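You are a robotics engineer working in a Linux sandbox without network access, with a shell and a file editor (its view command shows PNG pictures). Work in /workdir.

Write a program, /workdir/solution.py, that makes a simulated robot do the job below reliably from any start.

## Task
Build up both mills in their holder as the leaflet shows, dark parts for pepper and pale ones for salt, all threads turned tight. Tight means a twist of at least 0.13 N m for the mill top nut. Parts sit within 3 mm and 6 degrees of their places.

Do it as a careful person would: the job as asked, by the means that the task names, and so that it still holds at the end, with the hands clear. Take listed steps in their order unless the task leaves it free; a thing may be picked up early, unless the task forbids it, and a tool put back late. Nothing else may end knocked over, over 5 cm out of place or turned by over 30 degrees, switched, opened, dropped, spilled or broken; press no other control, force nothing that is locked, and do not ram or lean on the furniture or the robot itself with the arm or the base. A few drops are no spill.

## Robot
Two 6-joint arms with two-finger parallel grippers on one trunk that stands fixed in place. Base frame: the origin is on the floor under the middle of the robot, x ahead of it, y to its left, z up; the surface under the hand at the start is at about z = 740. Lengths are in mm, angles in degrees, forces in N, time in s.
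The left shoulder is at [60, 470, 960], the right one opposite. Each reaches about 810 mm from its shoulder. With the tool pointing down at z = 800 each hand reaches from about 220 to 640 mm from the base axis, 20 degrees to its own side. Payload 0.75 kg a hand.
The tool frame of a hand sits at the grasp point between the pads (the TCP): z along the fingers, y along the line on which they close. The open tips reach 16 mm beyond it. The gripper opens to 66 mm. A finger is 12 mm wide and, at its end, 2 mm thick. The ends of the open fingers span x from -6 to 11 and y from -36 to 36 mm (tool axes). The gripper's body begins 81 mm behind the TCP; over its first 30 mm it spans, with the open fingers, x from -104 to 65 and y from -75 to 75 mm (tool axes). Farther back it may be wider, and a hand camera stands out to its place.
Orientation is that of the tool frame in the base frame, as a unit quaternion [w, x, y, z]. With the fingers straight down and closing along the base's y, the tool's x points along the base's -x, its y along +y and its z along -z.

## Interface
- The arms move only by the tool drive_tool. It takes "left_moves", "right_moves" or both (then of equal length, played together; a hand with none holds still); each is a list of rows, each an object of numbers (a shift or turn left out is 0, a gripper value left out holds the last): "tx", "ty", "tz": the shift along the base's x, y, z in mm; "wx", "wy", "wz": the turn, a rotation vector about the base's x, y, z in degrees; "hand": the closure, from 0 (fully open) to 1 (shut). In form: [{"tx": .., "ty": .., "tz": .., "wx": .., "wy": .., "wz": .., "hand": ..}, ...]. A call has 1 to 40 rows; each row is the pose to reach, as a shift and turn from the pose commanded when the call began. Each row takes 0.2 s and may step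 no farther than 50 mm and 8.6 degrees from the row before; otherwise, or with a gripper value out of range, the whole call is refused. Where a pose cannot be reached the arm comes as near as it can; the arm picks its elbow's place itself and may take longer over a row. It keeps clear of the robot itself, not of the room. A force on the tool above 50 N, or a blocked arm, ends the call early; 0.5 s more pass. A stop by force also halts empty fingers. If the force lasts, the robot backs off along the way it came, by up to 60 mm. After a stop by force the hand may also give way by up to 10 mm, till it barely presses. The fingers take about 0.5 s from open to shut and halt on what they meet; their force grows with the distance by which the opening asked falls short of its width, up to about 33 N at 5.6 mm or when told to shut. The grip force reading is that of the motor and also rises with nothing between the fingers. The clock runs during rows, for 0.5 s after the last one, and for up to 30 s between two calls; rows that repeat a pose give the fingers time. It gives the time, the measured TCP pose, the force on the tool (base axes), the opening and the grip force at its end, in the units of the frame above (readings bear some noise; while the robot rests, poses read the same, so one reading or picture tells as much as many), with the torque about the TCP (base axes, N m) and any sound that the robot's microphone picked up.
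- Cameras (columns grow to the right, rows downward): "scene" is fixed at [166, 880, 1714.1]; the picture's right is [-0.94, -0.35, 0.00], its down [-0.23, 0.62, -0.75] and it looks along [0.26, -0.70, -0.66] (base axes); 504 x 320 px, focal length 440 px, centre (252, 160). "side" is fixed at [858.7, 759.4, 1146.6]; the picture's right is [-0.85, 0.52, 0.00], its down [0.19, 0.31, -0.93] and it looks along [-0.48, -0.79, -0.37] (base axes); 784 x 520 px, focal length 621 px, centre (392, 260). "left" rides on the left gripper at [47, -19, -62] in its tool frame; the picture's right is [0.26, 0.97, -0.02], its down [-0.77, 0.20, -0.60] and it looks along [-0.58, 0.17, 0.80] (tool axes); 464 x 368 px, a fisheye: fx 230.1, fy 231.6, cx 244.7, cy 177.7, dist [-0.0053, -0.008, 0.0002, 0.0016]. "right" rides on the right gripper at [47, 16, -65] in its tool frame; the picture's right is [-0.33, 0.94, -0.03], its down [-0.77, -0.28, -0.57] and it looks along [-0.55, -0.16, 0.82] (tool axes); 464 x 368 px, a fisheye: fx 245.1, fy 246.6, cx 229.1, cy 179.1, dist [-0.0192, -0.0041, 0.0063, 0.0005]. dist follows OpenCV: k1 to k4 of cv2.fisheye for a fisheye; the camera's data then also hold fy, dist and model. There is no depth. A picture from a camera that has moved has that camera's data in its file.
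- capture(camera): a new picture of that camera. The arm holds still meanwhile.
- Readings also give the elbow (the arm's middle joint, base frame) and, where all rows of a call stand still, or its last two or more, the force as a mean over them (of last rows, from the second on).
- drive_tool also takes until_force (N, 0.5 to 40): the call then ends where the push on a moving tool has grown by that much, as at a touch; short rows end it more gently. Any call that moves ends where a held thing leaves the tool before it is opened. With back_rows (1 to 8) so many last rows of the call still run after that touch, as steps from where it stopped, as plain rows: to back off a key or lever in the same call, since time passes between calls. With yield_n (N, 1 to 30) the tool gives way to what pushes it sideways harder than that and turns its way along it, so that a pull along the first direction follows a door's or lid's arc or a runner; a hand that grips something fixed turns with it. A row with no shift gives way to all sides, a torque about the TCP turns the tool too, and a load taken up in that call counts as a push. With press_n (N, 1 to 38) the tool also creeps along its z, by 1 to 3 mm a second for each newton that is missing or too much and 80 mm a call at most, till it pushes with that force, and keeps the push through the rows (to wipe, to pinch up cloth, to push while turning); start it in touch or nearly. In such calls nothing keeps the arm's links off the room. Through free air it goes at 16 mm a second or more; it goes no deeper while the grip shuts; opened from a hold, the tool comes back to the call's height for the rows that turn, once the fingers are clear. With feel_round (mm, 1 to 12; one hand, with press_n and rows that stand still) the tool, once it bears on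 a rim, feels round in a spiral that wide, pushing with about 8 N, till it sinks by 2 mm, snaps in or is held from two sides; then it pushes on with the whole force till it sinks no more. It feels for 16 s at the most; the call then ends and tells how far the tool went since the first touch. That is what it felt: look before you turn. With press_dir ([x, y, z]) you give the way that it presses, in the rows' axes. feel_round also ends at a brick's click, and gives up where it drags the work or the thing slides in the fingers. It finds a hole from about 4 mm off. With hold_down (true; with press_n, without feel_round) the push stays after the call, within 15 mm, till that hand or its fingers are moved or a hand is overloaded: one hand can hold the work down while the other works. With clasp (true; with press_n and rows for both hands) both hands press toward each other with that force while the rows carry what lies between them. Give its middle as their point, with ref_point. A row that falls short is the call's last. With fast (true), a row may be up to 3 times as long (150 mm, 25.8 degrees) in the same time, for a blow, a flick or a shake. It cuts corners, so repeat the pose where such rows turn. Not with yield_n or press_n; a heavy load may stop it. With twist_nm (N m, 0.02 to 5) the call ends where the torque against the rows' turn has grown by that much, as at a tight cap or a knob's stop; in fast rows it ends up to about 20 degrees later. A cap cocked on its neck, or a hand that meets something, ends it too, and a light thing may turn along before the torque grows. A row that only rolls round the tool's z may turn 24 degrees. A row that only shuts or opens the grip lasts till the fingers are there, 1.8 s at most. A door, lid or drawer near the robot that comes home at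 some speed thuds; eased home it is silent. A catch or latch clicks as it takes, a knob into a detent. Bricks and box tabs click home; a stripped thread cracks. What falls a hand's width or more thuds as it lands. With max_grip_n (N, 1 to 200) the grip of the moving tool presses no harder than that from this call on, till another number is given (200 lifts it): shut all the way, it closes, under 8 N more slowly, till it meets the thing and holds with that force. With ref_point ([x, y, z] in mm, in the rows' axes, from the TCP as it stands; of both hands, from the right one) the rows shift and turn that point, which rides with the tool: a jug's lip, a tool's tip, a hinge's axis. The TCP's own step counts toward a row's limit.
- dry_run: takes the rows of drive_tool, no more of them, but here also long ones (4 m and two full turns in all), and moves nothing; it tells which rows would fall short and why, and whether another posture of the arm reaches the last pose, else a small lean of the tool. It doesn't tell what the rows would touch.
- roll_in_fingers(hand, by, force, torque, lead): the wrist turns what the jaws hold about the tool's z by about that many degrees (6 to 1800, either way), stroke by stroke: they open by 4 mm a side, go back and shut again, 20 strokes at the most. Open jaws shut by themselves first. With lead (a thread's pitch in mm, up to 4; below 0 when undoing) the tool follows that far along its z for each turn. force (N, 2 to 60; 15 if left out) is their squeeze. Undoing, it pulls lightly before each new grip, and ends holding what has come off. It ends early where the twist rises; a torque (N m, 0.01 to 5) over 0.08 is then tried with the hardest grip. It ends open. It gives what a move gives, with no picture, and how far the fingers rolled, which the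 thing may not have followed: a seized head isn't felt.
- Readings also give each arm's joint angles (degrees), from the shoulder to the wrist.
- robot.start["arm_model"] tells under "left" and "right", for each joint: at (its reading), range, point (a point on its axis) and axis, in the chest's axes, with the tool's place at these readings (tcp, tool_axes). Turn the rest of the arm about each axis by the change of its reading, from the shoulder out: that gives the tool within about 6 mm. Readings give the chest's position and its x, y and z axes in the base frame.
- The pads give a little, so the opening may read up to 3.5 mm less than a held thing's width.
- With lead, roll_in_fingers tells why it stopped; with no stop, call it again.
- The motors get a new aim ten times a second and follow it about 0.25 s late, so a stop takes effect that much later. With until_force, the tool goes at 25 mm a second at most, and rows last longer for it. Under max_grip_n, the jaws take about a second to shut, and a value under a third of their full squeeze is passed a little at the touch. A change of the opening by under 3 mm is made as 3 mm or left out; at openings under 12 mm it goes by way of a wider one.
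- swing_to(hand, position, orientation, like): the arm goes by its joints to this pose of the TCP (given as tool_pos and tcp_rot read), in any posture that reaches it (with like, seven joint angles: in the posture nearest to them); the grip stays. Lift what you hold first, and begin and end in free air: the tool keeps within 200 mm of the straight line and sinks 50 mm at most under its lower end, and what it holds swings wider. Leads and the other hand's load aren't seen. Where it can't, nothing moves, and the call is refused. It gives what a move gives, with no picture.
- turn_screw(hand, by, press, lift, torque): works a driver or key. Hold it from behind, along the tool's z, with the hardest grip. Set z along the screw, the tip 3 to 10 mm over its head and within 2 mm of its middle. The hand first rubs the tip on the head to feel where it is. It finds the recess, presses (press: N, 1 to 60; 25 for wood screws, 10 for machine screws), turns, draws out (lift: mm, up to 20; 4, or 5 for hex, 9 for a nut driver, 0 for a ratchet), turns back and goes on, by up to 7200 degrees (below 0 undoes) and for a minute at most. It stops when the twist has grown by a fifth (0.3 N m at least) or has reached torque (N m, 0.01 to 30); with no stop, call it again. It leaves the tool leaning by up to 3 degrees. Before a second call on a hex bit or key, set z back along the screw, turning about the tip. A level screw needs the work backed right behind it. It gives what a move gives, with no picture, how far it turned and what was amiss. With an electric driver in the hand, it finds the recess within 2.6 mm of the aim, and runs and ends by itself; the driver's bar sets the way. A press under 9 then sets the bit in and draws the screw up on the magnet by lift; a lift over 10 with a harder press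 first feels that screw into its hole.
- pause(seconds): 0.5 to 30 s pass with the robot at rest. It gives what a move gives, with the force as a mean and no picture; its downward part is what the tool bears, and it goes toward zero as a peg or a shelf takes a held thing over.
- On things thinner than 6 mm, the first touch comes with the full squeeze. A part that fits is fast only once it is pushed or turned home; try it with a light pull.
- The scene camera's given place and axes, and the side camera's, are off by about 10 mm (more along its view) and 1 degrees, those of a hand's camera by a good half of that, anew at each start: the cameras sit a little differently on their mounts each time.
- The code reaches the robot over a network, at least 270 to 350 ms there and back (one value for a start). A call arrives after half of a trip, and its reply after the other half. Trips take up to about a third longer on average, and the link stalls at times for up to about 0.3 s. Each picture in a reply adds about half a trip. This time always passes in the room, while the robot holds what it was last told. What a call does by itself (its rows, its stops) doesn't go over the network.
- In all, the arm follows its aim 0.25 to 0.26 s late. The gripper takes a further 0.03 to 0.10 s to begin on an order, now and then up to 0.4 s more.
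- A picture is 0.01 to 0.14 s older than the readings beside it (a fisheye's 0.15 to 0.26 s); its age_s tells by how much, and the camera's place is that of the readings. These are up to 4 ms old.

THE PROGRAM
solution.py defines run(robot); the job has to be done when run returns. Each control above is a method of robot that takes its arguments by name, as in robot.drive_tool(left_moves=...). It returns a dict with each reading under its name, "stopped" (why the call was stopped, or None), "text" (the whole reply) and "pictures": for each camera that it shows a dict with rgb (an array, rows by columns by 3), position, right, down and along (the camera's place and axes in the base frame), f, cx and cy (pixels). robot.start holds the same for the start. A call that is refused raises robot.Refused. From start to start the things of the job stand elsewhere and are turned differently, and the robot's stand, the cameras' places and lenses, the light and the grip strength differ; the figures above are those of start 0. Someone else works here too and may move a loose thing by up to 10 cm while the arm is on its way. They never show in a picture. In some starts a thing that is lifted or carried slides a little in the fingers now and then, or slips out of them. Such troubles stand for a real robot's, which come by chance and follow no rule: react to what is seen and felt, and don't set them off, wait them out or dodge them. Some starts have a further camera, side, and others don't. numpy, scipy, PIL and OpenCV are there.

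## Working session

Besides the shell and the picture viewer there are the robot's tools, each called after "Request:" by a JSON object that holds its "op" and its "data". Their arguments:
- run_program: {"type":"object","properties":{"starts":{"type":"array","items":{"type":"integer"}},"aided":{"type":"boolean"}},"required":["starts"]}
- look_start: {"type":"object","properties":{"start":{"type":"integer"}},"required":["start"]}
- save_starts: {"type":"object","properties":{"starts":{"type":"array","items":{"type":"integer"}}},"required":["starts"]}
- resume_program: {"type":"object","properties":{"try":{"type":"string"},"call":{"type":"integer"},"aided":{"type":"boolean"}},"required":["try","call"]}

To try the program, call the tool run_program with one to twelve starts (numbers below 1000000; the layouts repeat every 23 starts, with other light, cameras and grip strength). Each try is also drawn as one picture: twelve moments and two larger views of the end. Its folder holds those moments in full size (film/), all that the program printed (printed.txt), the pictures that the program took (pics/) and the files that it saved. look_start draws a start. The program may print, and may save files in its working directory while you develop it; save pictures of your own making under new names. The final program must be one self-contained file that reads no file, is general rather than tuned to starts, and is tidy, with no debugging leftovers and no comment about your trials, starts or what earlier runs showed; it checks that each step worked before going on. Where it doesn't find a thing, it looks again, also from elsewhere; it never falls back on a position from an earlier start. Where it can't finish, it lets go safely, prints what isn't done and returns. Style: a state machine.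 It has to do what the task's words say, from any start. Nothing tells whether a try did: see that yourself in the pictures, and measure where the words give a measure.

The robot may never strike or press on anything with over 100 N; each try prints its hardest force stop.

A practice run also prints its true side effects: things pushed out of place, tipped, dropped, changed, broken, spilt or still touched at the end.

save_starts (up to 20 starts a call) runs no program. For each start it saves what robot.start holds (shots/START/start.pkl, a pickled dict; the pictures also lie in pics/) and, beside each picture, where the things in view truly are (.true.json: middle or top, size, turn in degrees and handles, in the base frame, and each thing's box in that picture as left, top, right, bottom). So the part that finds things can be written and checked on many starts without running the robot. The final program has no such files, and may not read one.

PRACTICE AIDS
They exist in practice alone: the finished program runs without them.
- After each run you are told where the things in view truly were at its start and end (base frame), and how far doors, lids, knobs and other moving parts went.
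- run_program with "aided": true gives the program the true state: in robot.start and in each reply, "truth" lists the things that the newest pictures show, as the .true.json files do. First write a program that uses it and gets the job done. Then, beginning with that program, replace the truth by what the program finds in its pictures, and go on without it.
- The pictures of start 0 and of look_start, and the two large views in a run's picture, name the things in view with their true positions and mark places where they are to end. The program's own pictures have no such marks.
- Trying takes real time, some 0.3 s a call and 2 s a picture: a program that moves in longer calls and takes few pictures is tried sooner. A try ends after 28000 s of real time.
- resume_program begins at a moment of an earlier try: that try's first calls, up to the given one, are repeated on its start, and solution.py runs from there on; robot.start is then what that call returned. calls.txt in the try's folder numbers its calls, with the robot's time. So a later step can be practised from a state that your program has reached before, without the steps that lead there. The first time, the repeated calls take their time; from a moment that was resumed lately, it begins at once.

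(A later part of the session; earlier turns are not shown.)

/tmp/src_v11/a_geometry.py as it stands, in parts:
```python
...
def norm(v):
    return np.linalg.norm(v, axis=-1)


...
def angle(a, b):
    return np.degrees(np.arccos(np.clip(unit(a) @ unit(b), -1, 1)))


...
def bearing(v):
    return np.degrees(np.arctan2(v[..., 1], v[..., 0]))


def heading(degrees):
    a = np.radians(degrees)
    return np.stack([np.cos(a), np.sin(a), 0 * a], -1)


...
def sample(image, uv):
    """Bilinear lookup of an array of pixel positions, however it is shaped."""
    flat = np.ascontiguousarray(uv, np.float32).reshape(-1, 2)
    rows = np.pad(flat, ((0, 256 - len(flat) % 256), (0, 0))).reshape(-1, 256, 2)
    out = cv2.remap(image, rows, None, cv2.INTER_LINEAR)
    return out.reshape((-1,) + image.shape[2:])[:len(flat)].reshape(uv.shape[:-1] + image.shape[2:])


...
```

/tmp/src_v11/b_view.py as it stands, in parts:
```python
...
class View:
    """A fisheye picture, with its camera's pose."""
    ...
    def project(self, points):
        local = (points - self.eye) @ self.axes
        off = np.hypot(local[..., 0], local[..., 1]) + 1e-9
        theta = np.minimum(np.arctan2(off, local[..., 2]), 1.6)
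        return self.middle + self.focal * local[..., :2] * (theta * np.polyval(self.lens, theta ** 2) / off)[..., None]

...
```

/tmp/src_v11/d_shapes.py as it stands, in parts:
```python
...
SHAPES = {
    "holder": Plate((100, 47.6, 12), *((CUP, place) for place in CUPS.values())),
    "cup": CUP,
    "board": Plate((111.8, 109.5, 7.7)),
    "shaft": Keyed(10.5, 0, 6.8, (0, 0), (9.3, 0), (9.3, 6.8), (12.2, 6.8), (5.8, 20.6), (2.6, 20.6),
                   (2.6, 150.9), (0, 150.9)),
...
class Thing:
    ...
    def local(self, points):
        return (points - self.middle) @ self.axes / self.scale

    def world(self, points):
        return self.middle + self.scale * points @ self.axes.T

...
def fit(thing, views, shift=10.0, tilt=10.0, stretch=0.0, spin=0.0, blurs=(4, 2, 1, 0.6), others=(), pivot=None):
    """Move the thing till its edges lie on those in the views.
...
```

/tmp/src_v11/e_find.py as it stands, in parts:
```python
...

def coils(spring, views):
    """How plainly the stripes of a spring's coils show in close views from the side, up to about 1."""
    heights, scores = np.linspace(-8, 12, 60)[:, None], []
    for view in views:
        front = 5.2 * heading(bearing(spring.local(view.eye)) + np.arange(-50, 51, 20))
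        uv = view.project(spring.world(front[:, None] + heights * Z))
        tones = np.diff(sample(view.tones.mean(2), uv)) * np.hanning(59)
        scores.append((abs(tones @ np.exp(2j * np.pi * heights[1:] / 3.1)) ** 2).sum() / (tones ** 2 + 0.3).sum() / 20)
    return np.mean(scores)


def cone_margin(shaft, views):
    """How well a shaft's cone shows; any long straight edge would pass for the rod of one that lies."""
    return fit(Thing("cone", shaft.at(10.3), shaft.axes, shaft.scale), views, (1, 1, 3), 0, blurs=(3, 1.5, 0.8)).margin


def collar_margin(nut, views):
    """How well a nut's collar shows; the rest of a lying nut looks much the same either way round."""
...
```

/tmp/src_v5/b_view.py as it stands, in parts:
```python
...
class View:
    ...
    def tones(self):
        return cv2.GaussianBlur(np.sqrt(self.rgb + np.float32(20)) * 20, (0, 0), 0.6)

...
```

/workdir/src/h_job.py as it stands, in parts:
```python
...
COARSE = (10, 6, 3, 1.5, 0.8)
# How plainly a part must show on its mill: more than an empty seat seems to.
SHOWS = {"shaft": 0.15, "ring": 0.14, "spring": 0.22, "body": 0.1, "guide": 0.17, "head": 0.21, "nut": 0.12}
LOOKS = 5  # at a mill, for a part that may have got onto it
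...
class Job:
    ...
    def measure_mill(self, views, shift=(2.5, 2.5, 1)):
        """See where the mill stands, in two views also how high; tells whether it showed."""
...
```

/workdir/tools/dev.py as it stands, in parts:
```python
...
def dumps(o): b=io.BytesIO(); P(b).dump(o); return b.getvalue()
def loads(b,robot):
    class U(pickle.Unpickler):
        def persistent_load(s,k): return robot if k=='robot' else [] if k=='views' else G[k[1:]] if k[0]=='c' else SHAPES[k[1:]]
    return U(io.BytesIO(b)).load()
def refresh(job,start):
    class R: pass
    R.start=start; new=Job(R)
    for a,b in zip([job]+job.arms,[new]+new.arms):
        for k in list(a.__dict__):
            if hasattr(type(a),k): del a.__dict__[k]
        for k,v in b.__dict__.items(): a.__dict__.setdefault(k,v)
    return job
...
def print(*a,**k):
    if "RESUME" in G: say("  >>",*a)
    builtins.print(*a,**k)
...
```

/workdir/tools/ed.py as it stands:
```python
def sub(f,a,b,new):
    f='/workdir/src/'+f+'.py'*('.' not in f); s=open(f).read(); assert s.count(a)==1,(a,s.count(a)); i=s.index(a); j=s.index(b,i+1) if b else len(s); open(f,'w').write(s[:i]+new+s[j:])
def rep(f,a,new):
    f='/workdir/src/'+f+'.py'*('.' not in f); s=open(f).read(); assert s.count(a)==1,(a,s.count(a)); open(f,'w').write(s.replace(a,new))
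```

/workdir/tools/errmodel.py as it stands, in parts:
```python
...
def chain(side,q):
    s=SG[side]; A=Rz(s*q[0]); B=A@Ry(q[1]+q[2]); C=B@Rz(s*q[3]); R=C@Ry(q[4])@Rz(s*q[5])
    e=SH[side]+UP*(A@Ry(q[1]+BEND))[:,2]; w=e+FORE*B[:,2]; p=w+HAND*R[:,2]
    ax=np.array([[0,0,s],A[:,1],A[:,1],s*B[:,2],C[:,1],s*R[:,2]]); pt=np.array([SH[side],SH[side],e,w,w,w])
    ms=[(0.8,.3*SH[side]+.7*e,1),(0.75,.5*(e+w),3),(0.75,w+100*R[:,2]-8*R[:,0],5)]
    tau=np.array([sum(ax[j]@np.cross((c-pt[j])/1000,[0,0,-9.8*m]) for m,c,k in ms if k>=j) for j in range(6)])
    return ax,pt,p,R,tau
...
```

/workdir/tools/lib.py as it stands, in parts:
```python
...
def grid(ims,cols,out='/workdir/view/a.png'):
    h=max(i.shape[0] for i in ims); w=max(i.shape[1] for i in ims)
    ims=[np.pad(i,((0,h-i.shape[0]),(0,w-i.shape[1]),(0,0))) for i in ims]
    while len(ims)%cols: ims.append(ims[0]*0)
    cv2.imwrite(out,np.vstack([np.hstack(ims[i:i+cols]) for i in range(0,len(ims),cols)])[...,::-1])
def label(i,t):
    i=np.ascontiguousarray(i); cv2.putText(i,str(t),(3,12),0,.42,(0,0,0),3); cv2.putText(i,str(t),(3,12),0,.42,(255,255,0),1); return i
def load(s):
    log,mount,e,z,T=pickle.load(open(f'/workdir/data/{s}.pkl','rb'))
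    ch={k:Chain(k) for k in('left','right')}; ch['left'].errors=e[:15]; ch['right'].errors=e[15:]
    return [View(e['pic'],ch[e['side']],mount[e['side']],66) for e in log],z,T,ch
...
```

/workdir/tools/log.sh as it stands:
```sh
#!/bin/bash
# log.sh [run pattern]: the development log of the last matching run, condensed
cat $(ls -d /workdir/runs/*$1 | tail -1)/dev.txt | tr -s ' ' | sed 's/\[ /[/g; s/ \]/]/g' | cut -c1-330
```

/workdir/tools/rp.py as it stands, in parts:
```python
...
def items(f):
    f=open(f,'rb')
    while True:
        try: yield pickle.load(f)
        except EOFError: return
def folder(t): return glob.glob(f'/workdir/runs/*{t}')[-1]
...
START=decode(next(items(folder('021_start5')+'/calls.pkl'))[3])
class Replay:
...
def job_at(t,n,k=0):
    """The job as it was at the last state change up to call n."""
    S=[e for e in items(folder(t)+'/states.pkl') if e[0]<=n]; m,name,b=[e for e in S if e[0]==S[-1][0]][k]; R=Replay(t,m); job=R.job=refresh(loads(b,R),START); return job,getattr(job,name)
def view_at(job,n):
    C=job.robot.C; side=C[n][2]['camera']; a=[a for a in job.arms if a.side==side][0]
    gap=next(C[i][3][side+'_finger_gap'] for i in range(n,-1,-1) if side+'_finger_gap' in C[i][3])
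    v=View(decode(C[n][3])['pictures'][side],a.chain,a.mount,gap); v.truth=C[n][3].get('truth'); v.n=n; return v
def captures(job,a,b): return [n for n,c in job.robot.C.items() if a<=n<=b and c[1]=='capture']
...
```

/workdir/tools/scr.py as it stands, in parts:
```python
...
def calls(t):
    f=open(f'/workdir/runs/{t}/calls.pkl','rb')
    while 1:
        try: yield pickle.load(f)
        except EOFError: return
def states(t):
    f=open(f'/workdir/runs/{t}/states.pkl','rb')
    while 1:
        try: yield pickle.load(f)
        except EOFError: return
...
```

```bash
cd /workdir/tools; echo 44; ./lg 053_start44 60 175 'held' | head -30; ./lg 053_start44 1236 1300 'held'; echo 23; ./lg 053_start23 835 915 held; echo 19;  ./lg 052_start19 100 125 ; echo 100; ./log.sh 052_start100 | grep -B6 -A6 "no clear" | cut -c1-200
```

```text
44
66 choose 0
 loose bodyp(645,284):1.44 shaftp(629,56):1.28 guide(541,-371):1.25 headp(562,118):1.25 ringp(443,-313):1.22 shafts(614,-338):1.17 bodys(626,-394):1.07 heads(416,-385):0.98 guide(520,75):0.87 rings(470,13):0.85 spring(484,280):1.2
66 tow 0
69 holder holder [547.7 -105.6 743.4] mv [4.8 6.9 0.5] tilt 0.0 m 0.01 tf [-56.7 -13.4 14.6] tilt 0 dyaw -1
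 >> tow: the holder isn't where it should be
69 recover 0
69 start 0
73 survey 0
135 choose 0
 loose bodyp(645,284):1.58 headp(562,119):1.31 shaftp(629,56):1.27 ringp(443,-313):1.27 shafts(614,-338):1.25 guide(541,-371):1.21 bodys(626,-394):1.10 guide(520,75):1.05 heads(416,-385):1.03 rings(470,12):0.85 spring(483,281):1.4
135 tow 0
138 holder holder [490.3 -118.2 743.] mv [-0.4 -0.3 -0.1] tilt 0.0 m 0.37 tf [0.7 -0.8 15.] tilt 0 dyaw -0
 adv 143 True (-0.4 -1.4 10.2) (0.7 0.5 7.1) (0.3 0.2 3.3) (-0.2 -0.2 -0.5)
162 holder holder [315.3 -60.8 742.4] mv [-10.4 51.2 -0.6] tilt 0.0 m 0.37 tf [0.7 -1.2 15.6] tilt 0 dyaw 0
162 choose 0
162 pick 0 right salt shaft salt [614.4 -338.3 829.8] pitch 42 h 42 
167 pick shaft [613.5 -336.1 830.3] mv [-0.9 2.2 0.5] tilt 1.0 m 0.41 tf [1.5 -4.9 -1.3] tilt 0 dyaw 24
 likeness 1.48 tilt 1
 adv 172 True (-11.5 14.3 14.5) (-5.5 6.5 8.7) (-0.9 5.4 6.9) (1.3 3.4 2.8) (1.7 1.4 2.1)
173 lift 0
175 aim 0 gap 4.8
180 mill cup [347.3 -17.3 764.5] mv [-0.1 -0.4 0.] tilt 0.0 m 0.42 
1236 tighten 13
 bear 0.2 [0.2 -0.8 -0.3] F 13.8 gap 23.5 [47.0]
 >> salt nut: tight, the wrist read 0.32 N m
 twists 16 15 23 32 gap 38.6
1245 check 13
1250 mill head [348.7 -15.8 887.9] mv [1.7 -1.5 -0.6] tilt 0.3 m 0.35 tf [0.3 -2.2 -1.9] tilt 0
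1250 check nut [348.6 -16.3 914.6] mv [-0. -0.4 -0.1] tilt 1.0 m 0.36 tf [1.4 -2.7 -0.6] tilt 0
1250 holder holder [314.2 -59.8 743.4] mv [20.6 -50.2 0.7] tilt 0.0 m 0.39 tf [-0.2 -0.2 14.6] tilt 0 dyaw -0
1250 choose 14
1250 put_back 14
1255 holder holder [312. -56.2 741.4] mv [-2.1 3.5 -1.9] tilt 0.0 m 0.22 tf [2. -3.8 16.6] tilt 0 dyaw -0
 adv 1263 True (13.2 -29.6 23.8) (8.1 -22.3 16.2) (6.8 -15.6 11.6) (2.9 -9.4 7.5) (2.6 -5.2 4.8) (0.9 -3.0 1.8) (-0.0 -1.1 1.0) (0.4 0.2 0.8)
1283 holder holder [487.9 -124.6 742.6] mv [4.9 49.1 1.2] tilt 0.0 m 0.39 tf [0.1 -1.4 15.4] tilt 0 dyaw 0
1283 put_back 14
1283 finish 14
 >> pepper mill: built up and tight
 >> salt mill: built up and tight
23
841 tighten 12
 twists 3 7 11 5 gap 22.3
846 run_down 12
 twists 2 -1 6 3 6 2 3 5 4 2 4 4 4 1 7 2 3 5 8 3 9 10 2 12 3 2 gap 0.0
874 recover 12
876 check 12
882 mill head [261.2 -6.4 876.2] mv [0.2 3.7 0.2] tilt 0.8 m 0.26 tf [-3.2 -1.6 -1.2] tilt 0
882 check nut [260.9 -6.9 901.3] mv [-0.6 -0.3 -0.4] tilt 1.1 m 0.29 tf [-2.9 -2.1 -0.3] tilt 0
884 regrip 12
 bear -0.8 [-0.9 -0.9 -0.5] F 0.7 gap 62.0 [171.0]
888 regrip nut [260.5 -7.4 899.3] mv [-0.4 -0.5 -1.9] tilt 0.0 m 0.38 tf [-2.5 -1.6 1.7] tilt 0
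 adv 894 True (1.1 0.3 20.6) (1.2 -0.2 16.7) (-0.5 -0.4 6.8) (-0.4 -0.5 0.8) (-0.4 -0.5 0.8) (-1.2 1.1 -2.3)
895 tighten 12
 twists 2 2 3 -1 gap 20.9
900 run_down 12
 twists 22 gap 21.1
902 regrip 12
 bear -0.8 [0.2 0.1 -0.1] F 2.5 gap 21.1 [171.0]
906 regrip nut [259.9 -8.6 898.9] mv [-0.6 -1.2 -0.4] tilt 0.0 m 0.35 tf [-1.9 -1.4 2.1] tilt 0
 adv 909 True (0.1 2.2 -2.9) (-0.2 0.0 0.9) (-0.9 -1.5 1.1)
910 tighten 12
 bear 0.2 [-0. -0.2 -0.1] F 12.3 gap 21.8 [171.0]
 bear 1.2 [-0.3 0.1 -3.3] F 12.0 gap 21.6 [171.0]
 >> salt nut: tight, the wrist read 0.30 N m
 twists 10 8 15 16 10 24 15 20 21 20 23 24 30 gap 37.0
19
104 lift 0
106 held shaft [2.9 0.4 10.7] mv [-0.7 0.4 -0.4] tilt 0.9 m 0.36 tf [-1.4 1.6 -0.8] tilt 1 dyaw -2
106 aim 0 gap 4.1
111 held shaft [2.8 0.4 10.8] mv [-0.8 0.4 -0.3] tilt 0.1 m 0.38 tf [-1.8 1.6 -0.6] tilt 1 dyaw 1
111 mill cup [371.7 35.9 756.2] mv [-0.4 1. 1.1] tilt 0.0 m 0.39 
111 lower 0
 >> lower: no clear way for the hand
111 recover 0
111 lift 0
113 held shaft [2.8 0.4 10.8] mv [-0.8 0.4 -0.4] tilt 0.6 m 0.38 tf [-1.1 1.3 -0.8] tilt 1 dyaw -1
113 put_aside 0 gap 4.1
116 held shaft [2.9 0.4 10.8] mv [-0.7 0.4 -0.4] tilt 0.3 m 0.33 tf [-1.5 1.7 -0.7] tilt 1 dyaw -3
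 adv 121 False (0.0 0.7 6.0) (0.2 0.7 1.4) (0.6 1.2 1.1) (0.8 1.2 1.1)
123 start 0
100
 fit 1271 measure_held nut [4.7 1. 9.] moved [1.5 1. -2.5] tilt 174.8 m 0.28 true-fit [5.1 3.8 1.1] tilt 180
1271 3112s put_aside 13 gap 23.0
 fit 1274 measure_held nut [3.3 0.3 11.8] moved [0.1 0.3 0.2] tilt 90.4 m 0.25 true-fit [2.8 3.8 4.] tilt 92
 fit 1274 measure_held nut [4.6 1.2 9.] moved [1.4 1.2 -2.6] tilt 86.7 m 0.26 true-fit [1.9 2.9 1.1] tilt 92
 adv 1279 False (-1.1 0.0 5.5) (0.2 0.5 2.2) (0.6 0.6 1.7) (1.1 1.4 1.3)
1281 3140s start 13
 >> start: no clear way for the hand
1283 3143s recover 13
1283 3143s start 13
1287 3149s survey 13
1349 3255s choose 13
 loose nut(466,-462)L79:0.98 holder 0.26
1349 3255s rearrange 13
```

```bash
cd /workdir/tools; ./lg 053_start105 280 600 'held' | cut -c1-200; ./lg 053_start105 1527 1660 'held' | cut -c1-200
```

```text
282 thread 4
 adv 293 True (1.6 -0.4 10.7) (-0.2 -0.2 8.9) (-0.0 -0.0 7.0) (0.3 0.0 4.1) (0.1 0.7 1.7) (-0.4 -0.2 0.6) (-0.6 0.1 -1.8) (-0.3 -0.2 -4.3) (-0.2 -0.1 -6.2) (-0.5 0.4 -7.8)
293 lower 4
 adv 300 True (-0.7 0.1 111.7) (-0.2 0.5 97.5) (-0.0 0.1 83.0) (-0.4 -0.4 68.2) (-0.4 -0.2 53.2) (-0.4 0.1 37.5) (-0.4 0.3 22.8)
 feel 302 (-0.4 0.5 0.9) (-0.1 0.1 -2.7)
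304 check 4
309 mill cup [253.6 -20.1 761.] mv [0.3 0.6 -2.4] tilt 0.0 m 0.41 
309 check spring [253.3 -20.5 788.4] mv [-0.3 -0.4 -0.] tilt 0.4 m 0.21 tf [-1.3 1.5 2.6] tilt 0
 coils 0.11 tilt 0
 >> check: the spring doesn't show on its mill
309 recover 4
309 start 4
313 survey 4
375 check 4
380 mill cup [253.4 -20.6 763.1] mv [-0.5 0.1 -0.] tilt 0.0 m 0.39 
380 check spring [253.7 -21.1 790.6] mv [0.3 -0.5 0.] tilt 0.4 m 0.17 tf [-1.7 2.1 0.4] tilt 0
 coils 0.06 tilt 0
 >> check: the spring doesn't show on its mill
380 recover 4
380 start 4
386 survey 4
448 check 4
453 mill cup [253.7 -20. 760.9] mv [-0.3 0.7 -2.4] tilt 0.0 m 0.40 
453 check spring [253.5 -20.5 788.3] mv [-0.2 -0.5 0.] tilt 0.5 m 0.17 tf [-1.5 1.5 2.7] tilt 0
 coils 0.00 tilt 0
 >> check: the spring doesn't show on its mill
453 recover 4
453 start 4
457 survey 4
519 check 4
524 mill cup [253.4 -20.7 763.2] mv [-0.4 0. -0.1] tilt 0.0 m 0.39 
524 check spring [253.5 -21.4 790.8] mv [0.1 -0.7 0.1] tilt 0.9 m 0.21 tf [-1.5 2.4 0.2] tilt 0
 coils 0.08 tilt 1
 >> check: the spring doesn't show on its mill
524 recover 4
524 start 4
530 survey 4
592 check 4
597 mill cup [253.8 -20. 761.1] mv [-0.2 0.8 -2.2] tilt 0.0 m 0.41 
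597 check spring [253.6 -20.4 788.4] mv [-0.2 -0.5 -0.1] tilt 0.5 m 0.24 tf [-1.6 1.4 2.6] tilt 0
 coils 0.13 tilt 0
597 choose 5
597 pick 5 right pepper spring None [595.1 -298.5 758.6] pitch 20 h 17 
604 pick spring [596. -297.5 759.6] mv [0.9 0.9 9.] tilt 2.5 m 0.30 tf [-0. 6.5 3.4] tilt 0
 likeness 1.03 tilt 3
 adv 609 True (-5.0 -6.6 23.9) (-3.2 -3.6 13.4) (-1.5 -2.1 7.2) (-0.4 -1.3 2.6) (0.3 -0.8 -0.3)
1527 tighten 13
 bear 0.2 [0.1 -0.2 -0.1] F 11.4 gap 23.1 [153.0]
 bear 1.2 [0.2 0.1 -0.2] F 18.2 gap 23.1 [153.0]
 >> salt nut: tight, the wrist read 0.31 N m
 twists 15 15 13 21 21 17 16 17 17 22 31 gap 38.1
1544 check 13
1549 mill head [269.1 19.8 886.5] mv [3.6 1. 4.5] tilt 0.6 m 0.07 tf [-17.1 10.2 -3.5] tilt 0
1549 check nut [265. 19.1 908.6] mv [-0.7 0.5 -0.1] tilt 0.3 m 0.03 tf [-12. 9.9 1.4] tilt 0
 >> check: the nut doesn't show on its mill
1549 recover 13
1549 start 13
1553 survey 13
1615 check 13
1620 mill head [253.7 27. 885.5] mv [-1.1 -0.1 1.2] tilt 0.6 m 0.29 tf [-1.7 3. -2.5] tilt 0
1620 check nut [254. 26.6 911.7] mv [0.2 -0.1 -0.6] tilt 0.4 m 0.37 tf [-1. 2.4 -1.7] tilt 0
1620 holder holder [294.9 -8.7 739.4] mv [50.4 17.9 -2.1] tilt 0.0 m 0.31 tf [-1.9 1.7 16.6] tilt 0 dyaw 1
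1620 choose 14
1620 put_back 14
1625 holder holder [293.8 -10.4 739.4] mv [-1.1 -1.6 -0.] tilt 0.0 m 0.23 tf [-0.8 3.4 16.6] tilt 0 dyaw 0
 adv 1633 True (22.0 22.1 22.9) (14.7 17.4 16.7) (9.9 12.5 11.9) (6.1 9.0 7.5) (3.6 5.2 5.0) (2.7 2.9 1.7) (0.5 0.9 0.6) (0.8 -0.1 0.5)
1653 holder holder [515.9 -87. 739.8] mv [11.9 53.7 0.4] tilt 0.0 m 0.29 tf [0.1 4. 16.2] tilt 0 dyaw 0
1653 put_back 14
1653 finish 14
 >> pepper mill: built up and tight
 >> salt mill: built up and tight
```

```bash
cd /workdir/tools; grep -n "^def " rp.py; ./py <<'E'
ims=[]
for n,m in [(304,309),(375,380),(448,453),(519,524),(592,597)]:
    job,state=job_at('053_start105',n)
    seat,_=job.seat(job.mill)
    for v in captures(job,n,m):
        v=v if not isinstance(v,(int,np.integer)) else view_at(job,v)
        uv=v.project(seat.middle).astype(int)
        im=cv2.getRectSubPix(np.ascontiguousarray(v.rgb if hasattr(v,'rgb') else np.clip(v.tones,0,255).astype(np.uint8)),(70,70),(float(uv[0]),float(uv[1])))
        d=seat.middle-v.eye
        ims.append(label(cv2.resize(im,None,fx=4,fy=4,interpolation=cv2.INTER_CUBIC),f'{v.chain.side} d{norm(d):.0f} el{angle(d,Z)-90:.0f}'))
grid(ims,5)
E
```

```text
5:def items(f):
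10:def folder(t): return glob.glob(f'/workdir/runs/*{t}')[-1]
11:def decode(r):
38:def job_at(t,n,k=0):
41:def view_at(job,n):
45:def captures(job,a,b): return [n for n,c in job.robot.C.items() if a<=n<=b and c[1]=='capture']
46:def moves(t):
60:def survey_at(t,n):
```

View /workdir/view/a.png

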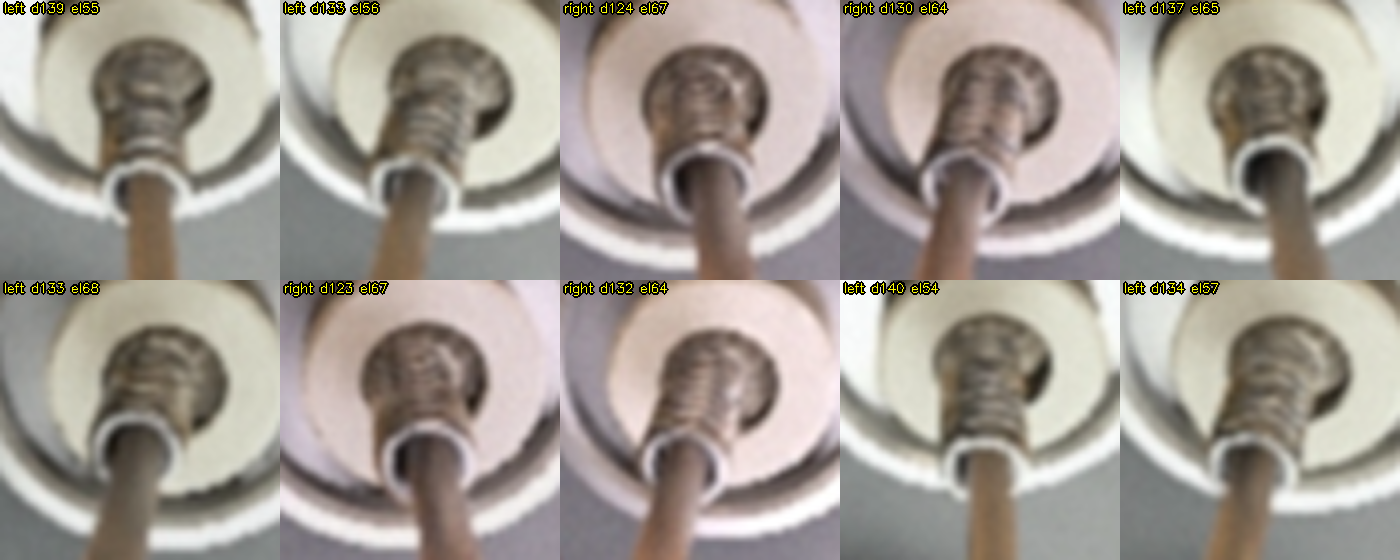

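```bash
cd /workdir/tools; sed -n 1,66p rp.py | cut -c1-220; ls -d /workdir/runs/*/calls.pkl | sed 's/.*runs.//; s/.calls.pkl//' | tr '\n' ' '; sed -n 1,200p ../src/b_view.py | grep -n "def \|tones" 
```

```text
# replay of recorded tries, and a kinematic stand-in for the robot
from lib import *
import lib
exec(open('/workdir/tools/dev.py').read(),lib.__dict__); from lib import *
def items(f):
    f=open(f,'rb')
    while True:
        try: yield pickle.load(f)
        except EOFError: return
def folder(t): return glob.glob(f'/workdir/runs/*{t}')[-1]
def decode(r):
    if r.get('pictures'): r={**r,'pictures':{k:{**p,'rgb':cv2.imdecode(p['rgb'],1)} for k,p in r['pictures'].items()}}
    return r
START=decode(next(items(folder('021_start5')+'/calls.pkl'))[3])
class Replay:
    class Refused(Exception): pass
    def __init__(s,t,n=0,upto=1e9):
        s.C={c[0]:c for c in items(folder(t)+'/calls.pkl')}; s.n=n; s.start=decode(s.C[min(s.C)][3]); s.upto=upto; s.st=None; s.pic={}
    def __getattr__(s,name):
        def call(**kw):
            s.n+=1
            if s.n in s.C and s.n<=s.upto and s.C[s.n][1]==name: return decode(s.C[s.n][3])
            s.upto=0; job=s.job; r={'stopped':'torque grew' if 'twist_nm' in kw and job.strokes>1 else None,'text':''}
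            for a in job.arms:
                p,A=a.chain.forward(a.q); gap=a.gap
                if a.side+'_moves' in kw:
                    p,A=a.chain.forward(a.command); rows=kw[a.side+'_moves']; m=rows[-1]; v=np.array([[x[k] for k in('tx','ty','tz','wx','wy','wz')] for x in rows])
                    assert norm(np.diff(np.r_[v[:1]*0,v],axis=0)[:,:3]).max()<50
                    c=a.chain.inverse(p+v[-1,:3],turn(v[-1,3:])@A); p,A=a.chain.forward(np.clip(a.q,c+a.lag(c)[1],c+a.lag(c)[0]))
                    if 'hand' in m: gap=(job.grip.width-.7 if job.release!=66 else 47) if m['hand']==1 else 44 if m['hand']<0.1 and len(rows)>5 and not v.any() else 66-66*m['hand']
                if kw.get('hand')==a.side: p,A=a.chain.forward(a.command)
                x,y,z,w=Rotation.from_matrix(A).as_quat(); r.update({a.side+'_moment':[0,0,.3],a.side+'_tool_pos':p,a.side+'_tcp_rot':[w,x,y,z],a.side+'_finger_gap':gap})
                if kw.get('camera')==a.side:
                    pic=START['pictures'][a.side]; B=A@a.mount[1]
                    r['pictures']={a.side:{**pic,'position':p+A@a.mount[0],'right':B[:,0],'down':B[:,1],'along':B[:,2]}}
            return r
        return call
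def job_at(t,n,k=0):
    """The job as it was at the last state change up to call n."""
    S=[e for e in items(folder(t)+'/states.pkl') if e[0]<=n]; m,name,b=[e for e in S if e[0]==S[-1][0]][k]; R=Replay(t,m); job=R.job=refresh(loads(b,R),START); return job,getattr(job,name)
def view_at(job,n):
    C=job.robot.C; side=C[n][2]['camera']; a=[a for a in job.arms if a.side==side][0]
    gap=next(C[i][3][side+'_finger_gap'] for i in range(n,-1,-1) if side+'_finger_gap' in C[i][3])
    v=View(decode(C[n][3])['pictures'][side],a.chain,a.mount,gap); v.truth=C[n][3].get('truth'); v.n=n; return v
def captures(job,a,b): return [n for n,c in job.robot.C.items() if a<=n<=b and c[1]=='capture']
def moves(t):
    """(n, side, commands of the rows, q before, q after) of all drive calls."""
    S={e[0]:e[2] for e in items(folder(t)+'/states.pkl')}; out=[]; cmd={}; q={}
    for n,name,kw,r in items(folder(t)+'/calls.pkl'):
        for side in('left','right'):
            ch=Chain(side)
            if side+'_tool_pos' not in r: continue
            q1=ch.inverse(*read_pose(r,side))
            if name=='swing_to' and kw['hand']==side: cmd[side]=np.delete(kw['like'],2)
            if side+'_moves' in kw:
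                p,A=ch.forward(cmd[side]); cs=np.array([cmd[side]]+[ch.inverse(p+[m['tx'],m['ty'],m['tz']],turn([m['wx'],m['wy'],m['wz']])@A) for m in kw[side+'_moves']]); cmd[side]=cs[-1]; out.append((n,side,cs,q[side],
            q[side]=q1
        if n in S: cmd={a.side:a.command for a in loads(S[n],None).arms}
    return out
def survey_at(t,n):
    """job before the survey that ends at call n (calibrated), its views, the true things."""
    job,_=job_at(t,n); S=[e[0] for e in items(folder(t)+'/states.pkl') if e[0]<n and e[1]=='survey']; V=[view_at(job,i) for i in captures(job,S[-1]+1,n)]; T=[]
    for v in V:
        T+=[u for u in v.truth or [] if kind_of(u['name']) and not any(norm(np.subtract(u['centre'],o['centre']))<3 and o['name']==u['name'] for o in T)]
    return job,V,T
class Pics:
017_start5 018_start5 019_start5 020_start5 021_start5 022_start5 023_start5 024_start5 025_start5 026_start5 027_start5 028_start5 029_start5 030_start0 030_start1 030_start2 030_start3 031_start10 031_start13 031_start16 031_start17 031_start19 031_start23 031_start27 031_start38 031_start6 031_start7 031_start8 031_start9 032_start10 032_start13 032_start17 032_start23 032_start7 032_start8 032_start9 033_start23 034_start23 035_start11 035_start12 035_start14 035_start17 035_start23 035_start5 035_start6 035_start9 036_start17 037_start17 038_start10 038_start11 038_start13 038_start16 038_start18 038_start19 038_start7 038_start8 039_start10 039_start16 039_start18 039_start19 039_start20 039_start27 039_start38 039_start8 040_start1 040_start10 040_start16 040_start18 040_start2 040_start21 040_start22 040_start8 041_start3 041_start31 041_start32 041_start35 041_start37 041_start44 042_start28 042_start29 042_start34 042_start36 042_start40 042_start46 042_start50 048_start100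 048_start101 048_start105 048_start106 048_start19 048_start23 048_start27 048_start6 051_start100 051_start101 051_start18 051_start23 051_start307 051_start31 051_start54 051_start8 052_start100 052_start105 052_start19 052_start23 052_start27 052_start31 052_start6 052_start8 053_start105 053_start106 053_start19 053_start22 053_start23 053_start27 053_start31 053_start44 054_start27 13:    def __init__(self, picture, chain, mount, gap):
25:        self.tones = cv2.GaussianBlur(np.sqrt(self.rgb + np.float32(20)) * 20, (0, 0), 0.6)
26:        dx, dy = (cv2.Scharr(self.tones, -1, i, 1 - i, scale=1 / 32) for i in (1, 0))
29:    def place(self):
35:    def from_tool(self):
41:    def past(self, held):
48:    def project(self, points):
54:    def clear_pixels(self):
69:    def colours(self, uv):
74:    def wood_colour(self):
83:    def sees(self, points, within=np.inf):
86:    def edge_strength(self, uv, normal):
94:def camera_axes(picture):
99:def read_pose(reply, side):
104:def read_mount(reply, picture, side):
```

```bash
cd /workdir/tools; cat > t_rim.py <<'E'
from rp import *
import gc
out=[]
for d in sorted(glob.glob('/workdir/runs/0[45]*/calls.pkl')+glob.glob('/workdir/runs/03[589]*/calls.pkl'))[int(sys.argv[1])::2]:
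    t=d.split('/')[-2]; S=list(items(folder(t)+'/states.pkl')); R=Replay(t)
    for (n,name,b),(m,nx,_) in zip(S,S[1:]):
        if name!='check': continue
        try:
            job=refresh(loads(b,R),START); stack=job.stacks[job.mill]; seat,_=job.seat(job.mill)
            if seat.kind not in('ring','spring'): continue
            V=[view_at(job,i) for i in captures(job,n+1,m)][:2]
            if len(V)<2: continue
            stack.append(seat); job.measure_mill(V)
            if seat.kind=='spring': stack.pop()
            sp,_=job.seat(job.mill)
            home=fit(copy.copy(sp),V,(1,1,.4),1,blurs=COARSE[2:],others=stack,pivot=0)
            there=any('spring' in u['name'] and norm(u['centre']-home.middle)<9 for v in V for u in v.truth or [])
            for v in V:
                for k in list(v.__dict__):
                    if isinstance(v.__dict__[k],np.ndarray) and v.__dict__[k].size>5000 and k!='tones': del v.__dict__[k]
                v.tones=v.tones.astype(np.float16)
            out.append((t,n,seat.kind,there,dumps(home),[v.__dict__|{'chain':None} for v in V]))
        except Exception as e: print(t,n,repr(e))
    gc.collect()
pickle.dump(out,open(f'/tmp/rim{sys.argv[1]}.pkl','wb')); print(len(out))
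E
export OMP_NUM_THREADS=1 OPENBLAS_NUM_THREADS=1; time (python3 t_rim.py 0 & python3 t_rim.py 1; wait); ls -la /tmp/rim*
```

```text
137
138
-rw-r--r-- 1 agent agent 281650989 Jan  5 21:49 /tmp/rim0.pkl
-rw-r--r-- 1 agent agent 283706842 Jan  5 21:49 /tmp/rim1.pkl
real	0m49.274s
user	1m17.961s
sys	0m5.230s
```

```bash
cd /workdir/tools; cat > t_rim2.py <<'E'
from rp import *
D=[]
for i in (0,1):
    for t,n,kind,there,b,vs in pickle.load(open(f'/tmp/rim{i}.pkl','rb')):
        V=[]
        for d in vs:
            v=View.__new__(View); v.__dict__.update(d); v.tones=v.tones.astype(np.float32).mean(2,keepdims=True); V.append(v)
        D.append((t,n,kind,there,loads(b,None),V))
def rim(spring,views,r=5.1,w=1.3,mode=0):
    scores=[]
    for view in views:
        out=heading(bearing(spring.local(view.eye))+np.arange(-130,131,20))
        best=[]
        for h in np.arange(9,19,.5):
          for side in (-1,-.5,0,.5,1):
            P=spring.world(np.array([r-w,r,r+w])[:,None,None]*out+h*Z+side*np.cross(Z,heading(bearing(spring.local(view.eye)))))
            a,m,b=sample(view.tones.mean(2),view.project(P))
            c=np.minimum(m-a,m-b) if mode==0 else m-(a+b)/2
            best.append((c/(abs(c)+10)).mean())
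        scores.append(max(best))
    return np.mean(scores)
if __name__=='__main__':
    print(SHAPES['spring'].height)
    pos=np.array([d[2]=='spring' for d in D]); print(pos.sum(),(~pos).sum(),[(d[0],d[1]) for d in D if d[2]=='spring' and not d[3]])
    def show(name,x):
        x=np.array(x); print(name,'pos',np.sort(x[pos])[:10].round(2).tolist(),'med',np.median(x[pos]).round(2),'neg',np.sort(x[~pos])[::-1][:6].round(2).tolist(),'med',np.median(x[~pos]).round(2))
    show('margin',[d[4].margin for d in D]); c=np.array([coils(d[4],d[5]) for d in D]); show('coils',c)
    for r,w,mode in [(5.1,1.3,0),(5.1,1.8,0),(4.7,1.3,0),(5.5,1.3,0),(5.1,1.3,1)]:
        x=np.array([rim(d[4],d[5],r,w,mode) for d in D]); show(f'rim {r} {w} {mode}',x); show('  sum',x+c)
E
OMP_NUM_THREADS=1 python3 t_rim2.py
```

```text
26.5
140 135 [('038_start10', 322), ('038_start10', 392)]
margin pos [0.04, 0.11, 0.11, 0.12, 0.12, 0.13, 0.13, 0.13, 0.13, 0.13] med 0.18 neg [0.22, 0.2, 0.19, 0.19, 0.19, 0.19] med 0.13
coils pos [0.0, 0.02, 0.03, 0.05, 0.08, 0.11, 0.11, 0.13, 0.19, 0.21] med 0.64 neg [0.25, 0.25, 0.23, 0.23, 0.22, 0.22] med 0.06
rim 5.1 1.3 0 pos [-0.1899999976158142, -0.11999999731779099, -0.10999999940395355, -0.09000000357627869, -0.09000000357627869, -0.07999999821186066, -0.07000000029802322, -0.07000000029802322, -0.05000000074505806, -0.05000000074505806] med 0.36 neg [0.03999999910593033, 0.03999999910593033, 0.03999999910593033, 0.029999999329447746, 0.019999999552965164, 0.009999999776482582] med -0.14
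  sum pos [-0.15, 0.14, 0.37, 0.39, 0.4, 0.41, 0.5, 0.51, 0.54, 0.56] med 0.89 neg [0.18, 0.12, 0.12, 0.12, 0.12, 0.11] med -0.07
rim 5.1 1.8 0 pos [-0.1599999964237213, -0.15000000596046448, -0.14000000059604645, -0.10000000149011612, -0.09000000357627869, -0.09000000357627869, -0.07000000029802322, -0.05999999865889549, -0.05000000074505806, -0.05000000074505806] med 0.4 neg [0.10999999940395355, 0.10000000149011612, 0.09000000357627869, 0.09000000357627869, 0.09000000357627869, 0.09000000357627869] med -0.17
  sum pos [-0.12, 0.19, 0.37, 0.42, 0.44, 0.49, 0.5, 0.51, 0.51, 0.52] med 0.92 neg [0.25, 0.17, 0.15, 0.15, 0.14, 0.13] med -0.09
rim 4.7 1.3 0 pos [-0.20999999344348907, -0.09000000357627869, -0.09000000357627869, -0.05000000074505806, -0.05000000074505806, -0.03999999910593033, -0.029999999329447746, -0.029999999329447746, -0.029999999329447746, -0.019999999552965164] med 0.34 neg [0.05000000074505806, 0.03999999910593033, 0.029999999329447746, 0.009999999776482582, 0.009999999776482582, 0.009999999776482582] med -0.12
  sum pos [-0.18, 0.08, 0.39, 0.44, 0.45, 0.45, 0.51, 0.53, 0.55, 0.56] med 0.91 neg [0.26, 0.15, 0.14, 0.14, 0.14, 0.13] med -0.06
rim 5.5 1.3 0 pos [-0.14000000059604645, -0.10999999940395355, -0.10000000149011612, -0.10000000149011612, -0.10000000149011612, -0.10000000149011612, -0.09000000357627869, -0.07999999821186066, -0.07999999821186066, -0.07999999821186066] med 0.14 neg [0.05000000074505806, 0.03999999910593033, 0.03999999910593033, 0.019999999552965164, 0.019999999552965164, 0.009999999776482582] med -0.14
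  sum pos [-0.11, 0.12, 0.14, 0.15, 0.18, 0.25, 0.31, 0.35, 0.4, 0.41] med 0.77 neg [0.19, 0.13, 0.12, 0.11, 0.11, 0.11] med -0.07
rim 5.1 1.3 1 pos [0.11999999731779099, 0.25, 0.25999999046325684, 0.2800000011920929, 0.2800000011920929, 0.2800000011920929, 0.28999999165534973, 0.30000001192092896, 0.3100000023841858, 0.3199999928474426] med 0.64 neg [0.3700000047683716, 0.3400000035762787, 0.33000001311302185, 0.3199999928474426, 0.3199999928474426, 0.3199999928474426] med 0.14
  sum pos [0.15, 0.49, 0.71, 0.77, 0.77, 0.79, 0.83, 0.83, 0.84, 0.86] med 1.22 neg [0.55, 0.43, 0.41, 0.41, 0.4, 0.39] med 0.23
```

```bash
cd /workdir/tools; python3 - <<'E'
from ed import *
sub('e_find.py','def coils(','def cone_margin','''def coils(spring, views):
    """How plainly a spring shows in close views: from the side by its stripes, from above by its bright top coil."""
    heights, scores = np.linspace(-8, 12, 60)[:, None], []
    for view in views:
        grey, facing = view.tones.mean(2), bearing(spring.local(view.eye))
        front = 5.2 * heading(facing + np.arange(-50, 51, 20))
        tones = np.diff(sample(grey, view.project(spring.world(front[:, None] + heights * Z)))) * np.hanning(59)
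        stripes = (abs(tones @ np.exp(2j * np.pi * heights[1:] / 3.1)) ** 2).sum() / (tones ** 2 + 0.3).sum() / 20
        rings = np.multiply.outer([3.8, 5.1, 6.4], heading(facing + np.arange(-130, 131, 20)))
        tops = [(up * Z + aside * heading(facing + 90)) / 2 for up in range(18, 38) for aside in range(-2, 3)]
        inner, wire, outer = sample(grey, view.project(spring.world(rings[:, :, None] + tops)))
        shine = wire - np.maximum(inner, outer)
        scores.append(stripes + (shine / (abs(shine) + 10)).mean(0).max())
    return np.mean(scores)


''')
rep('h_job.py','"spring": 0.22, "body": 0.1','"spring": 0.32, "body": 0.1')
E
python3 - <<'E'
from t_rim2 import *
pos=np.array([d[2]=='spring' for d in D]); x=np.array([coils(d[4],d[5]) for d in D],float)
print(np.sort(x[pos])[:8].round(2).tolist(),np.sort(x[~pos])[::-1][:6].round(2).tolist())
E
rm /tmp/rim*.pkl; cat build.sh; ./build.sh; cp -r ../src /tmp/src_v12; grep -c RESUME ../solution.py
```

```text
[-0.15, 0.14, 0.37, 0.39, 0.4, 0.41, 0.5, 0.51] [0.18, 0.12, 0.12, 0.12, 0.12, 0.11]
#!/bin/bash
# build.sh [extra file]: concatenates the source parts into solution.py
cat /workdir/src/*.py "$@" > /workdir/solution.py
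0
```

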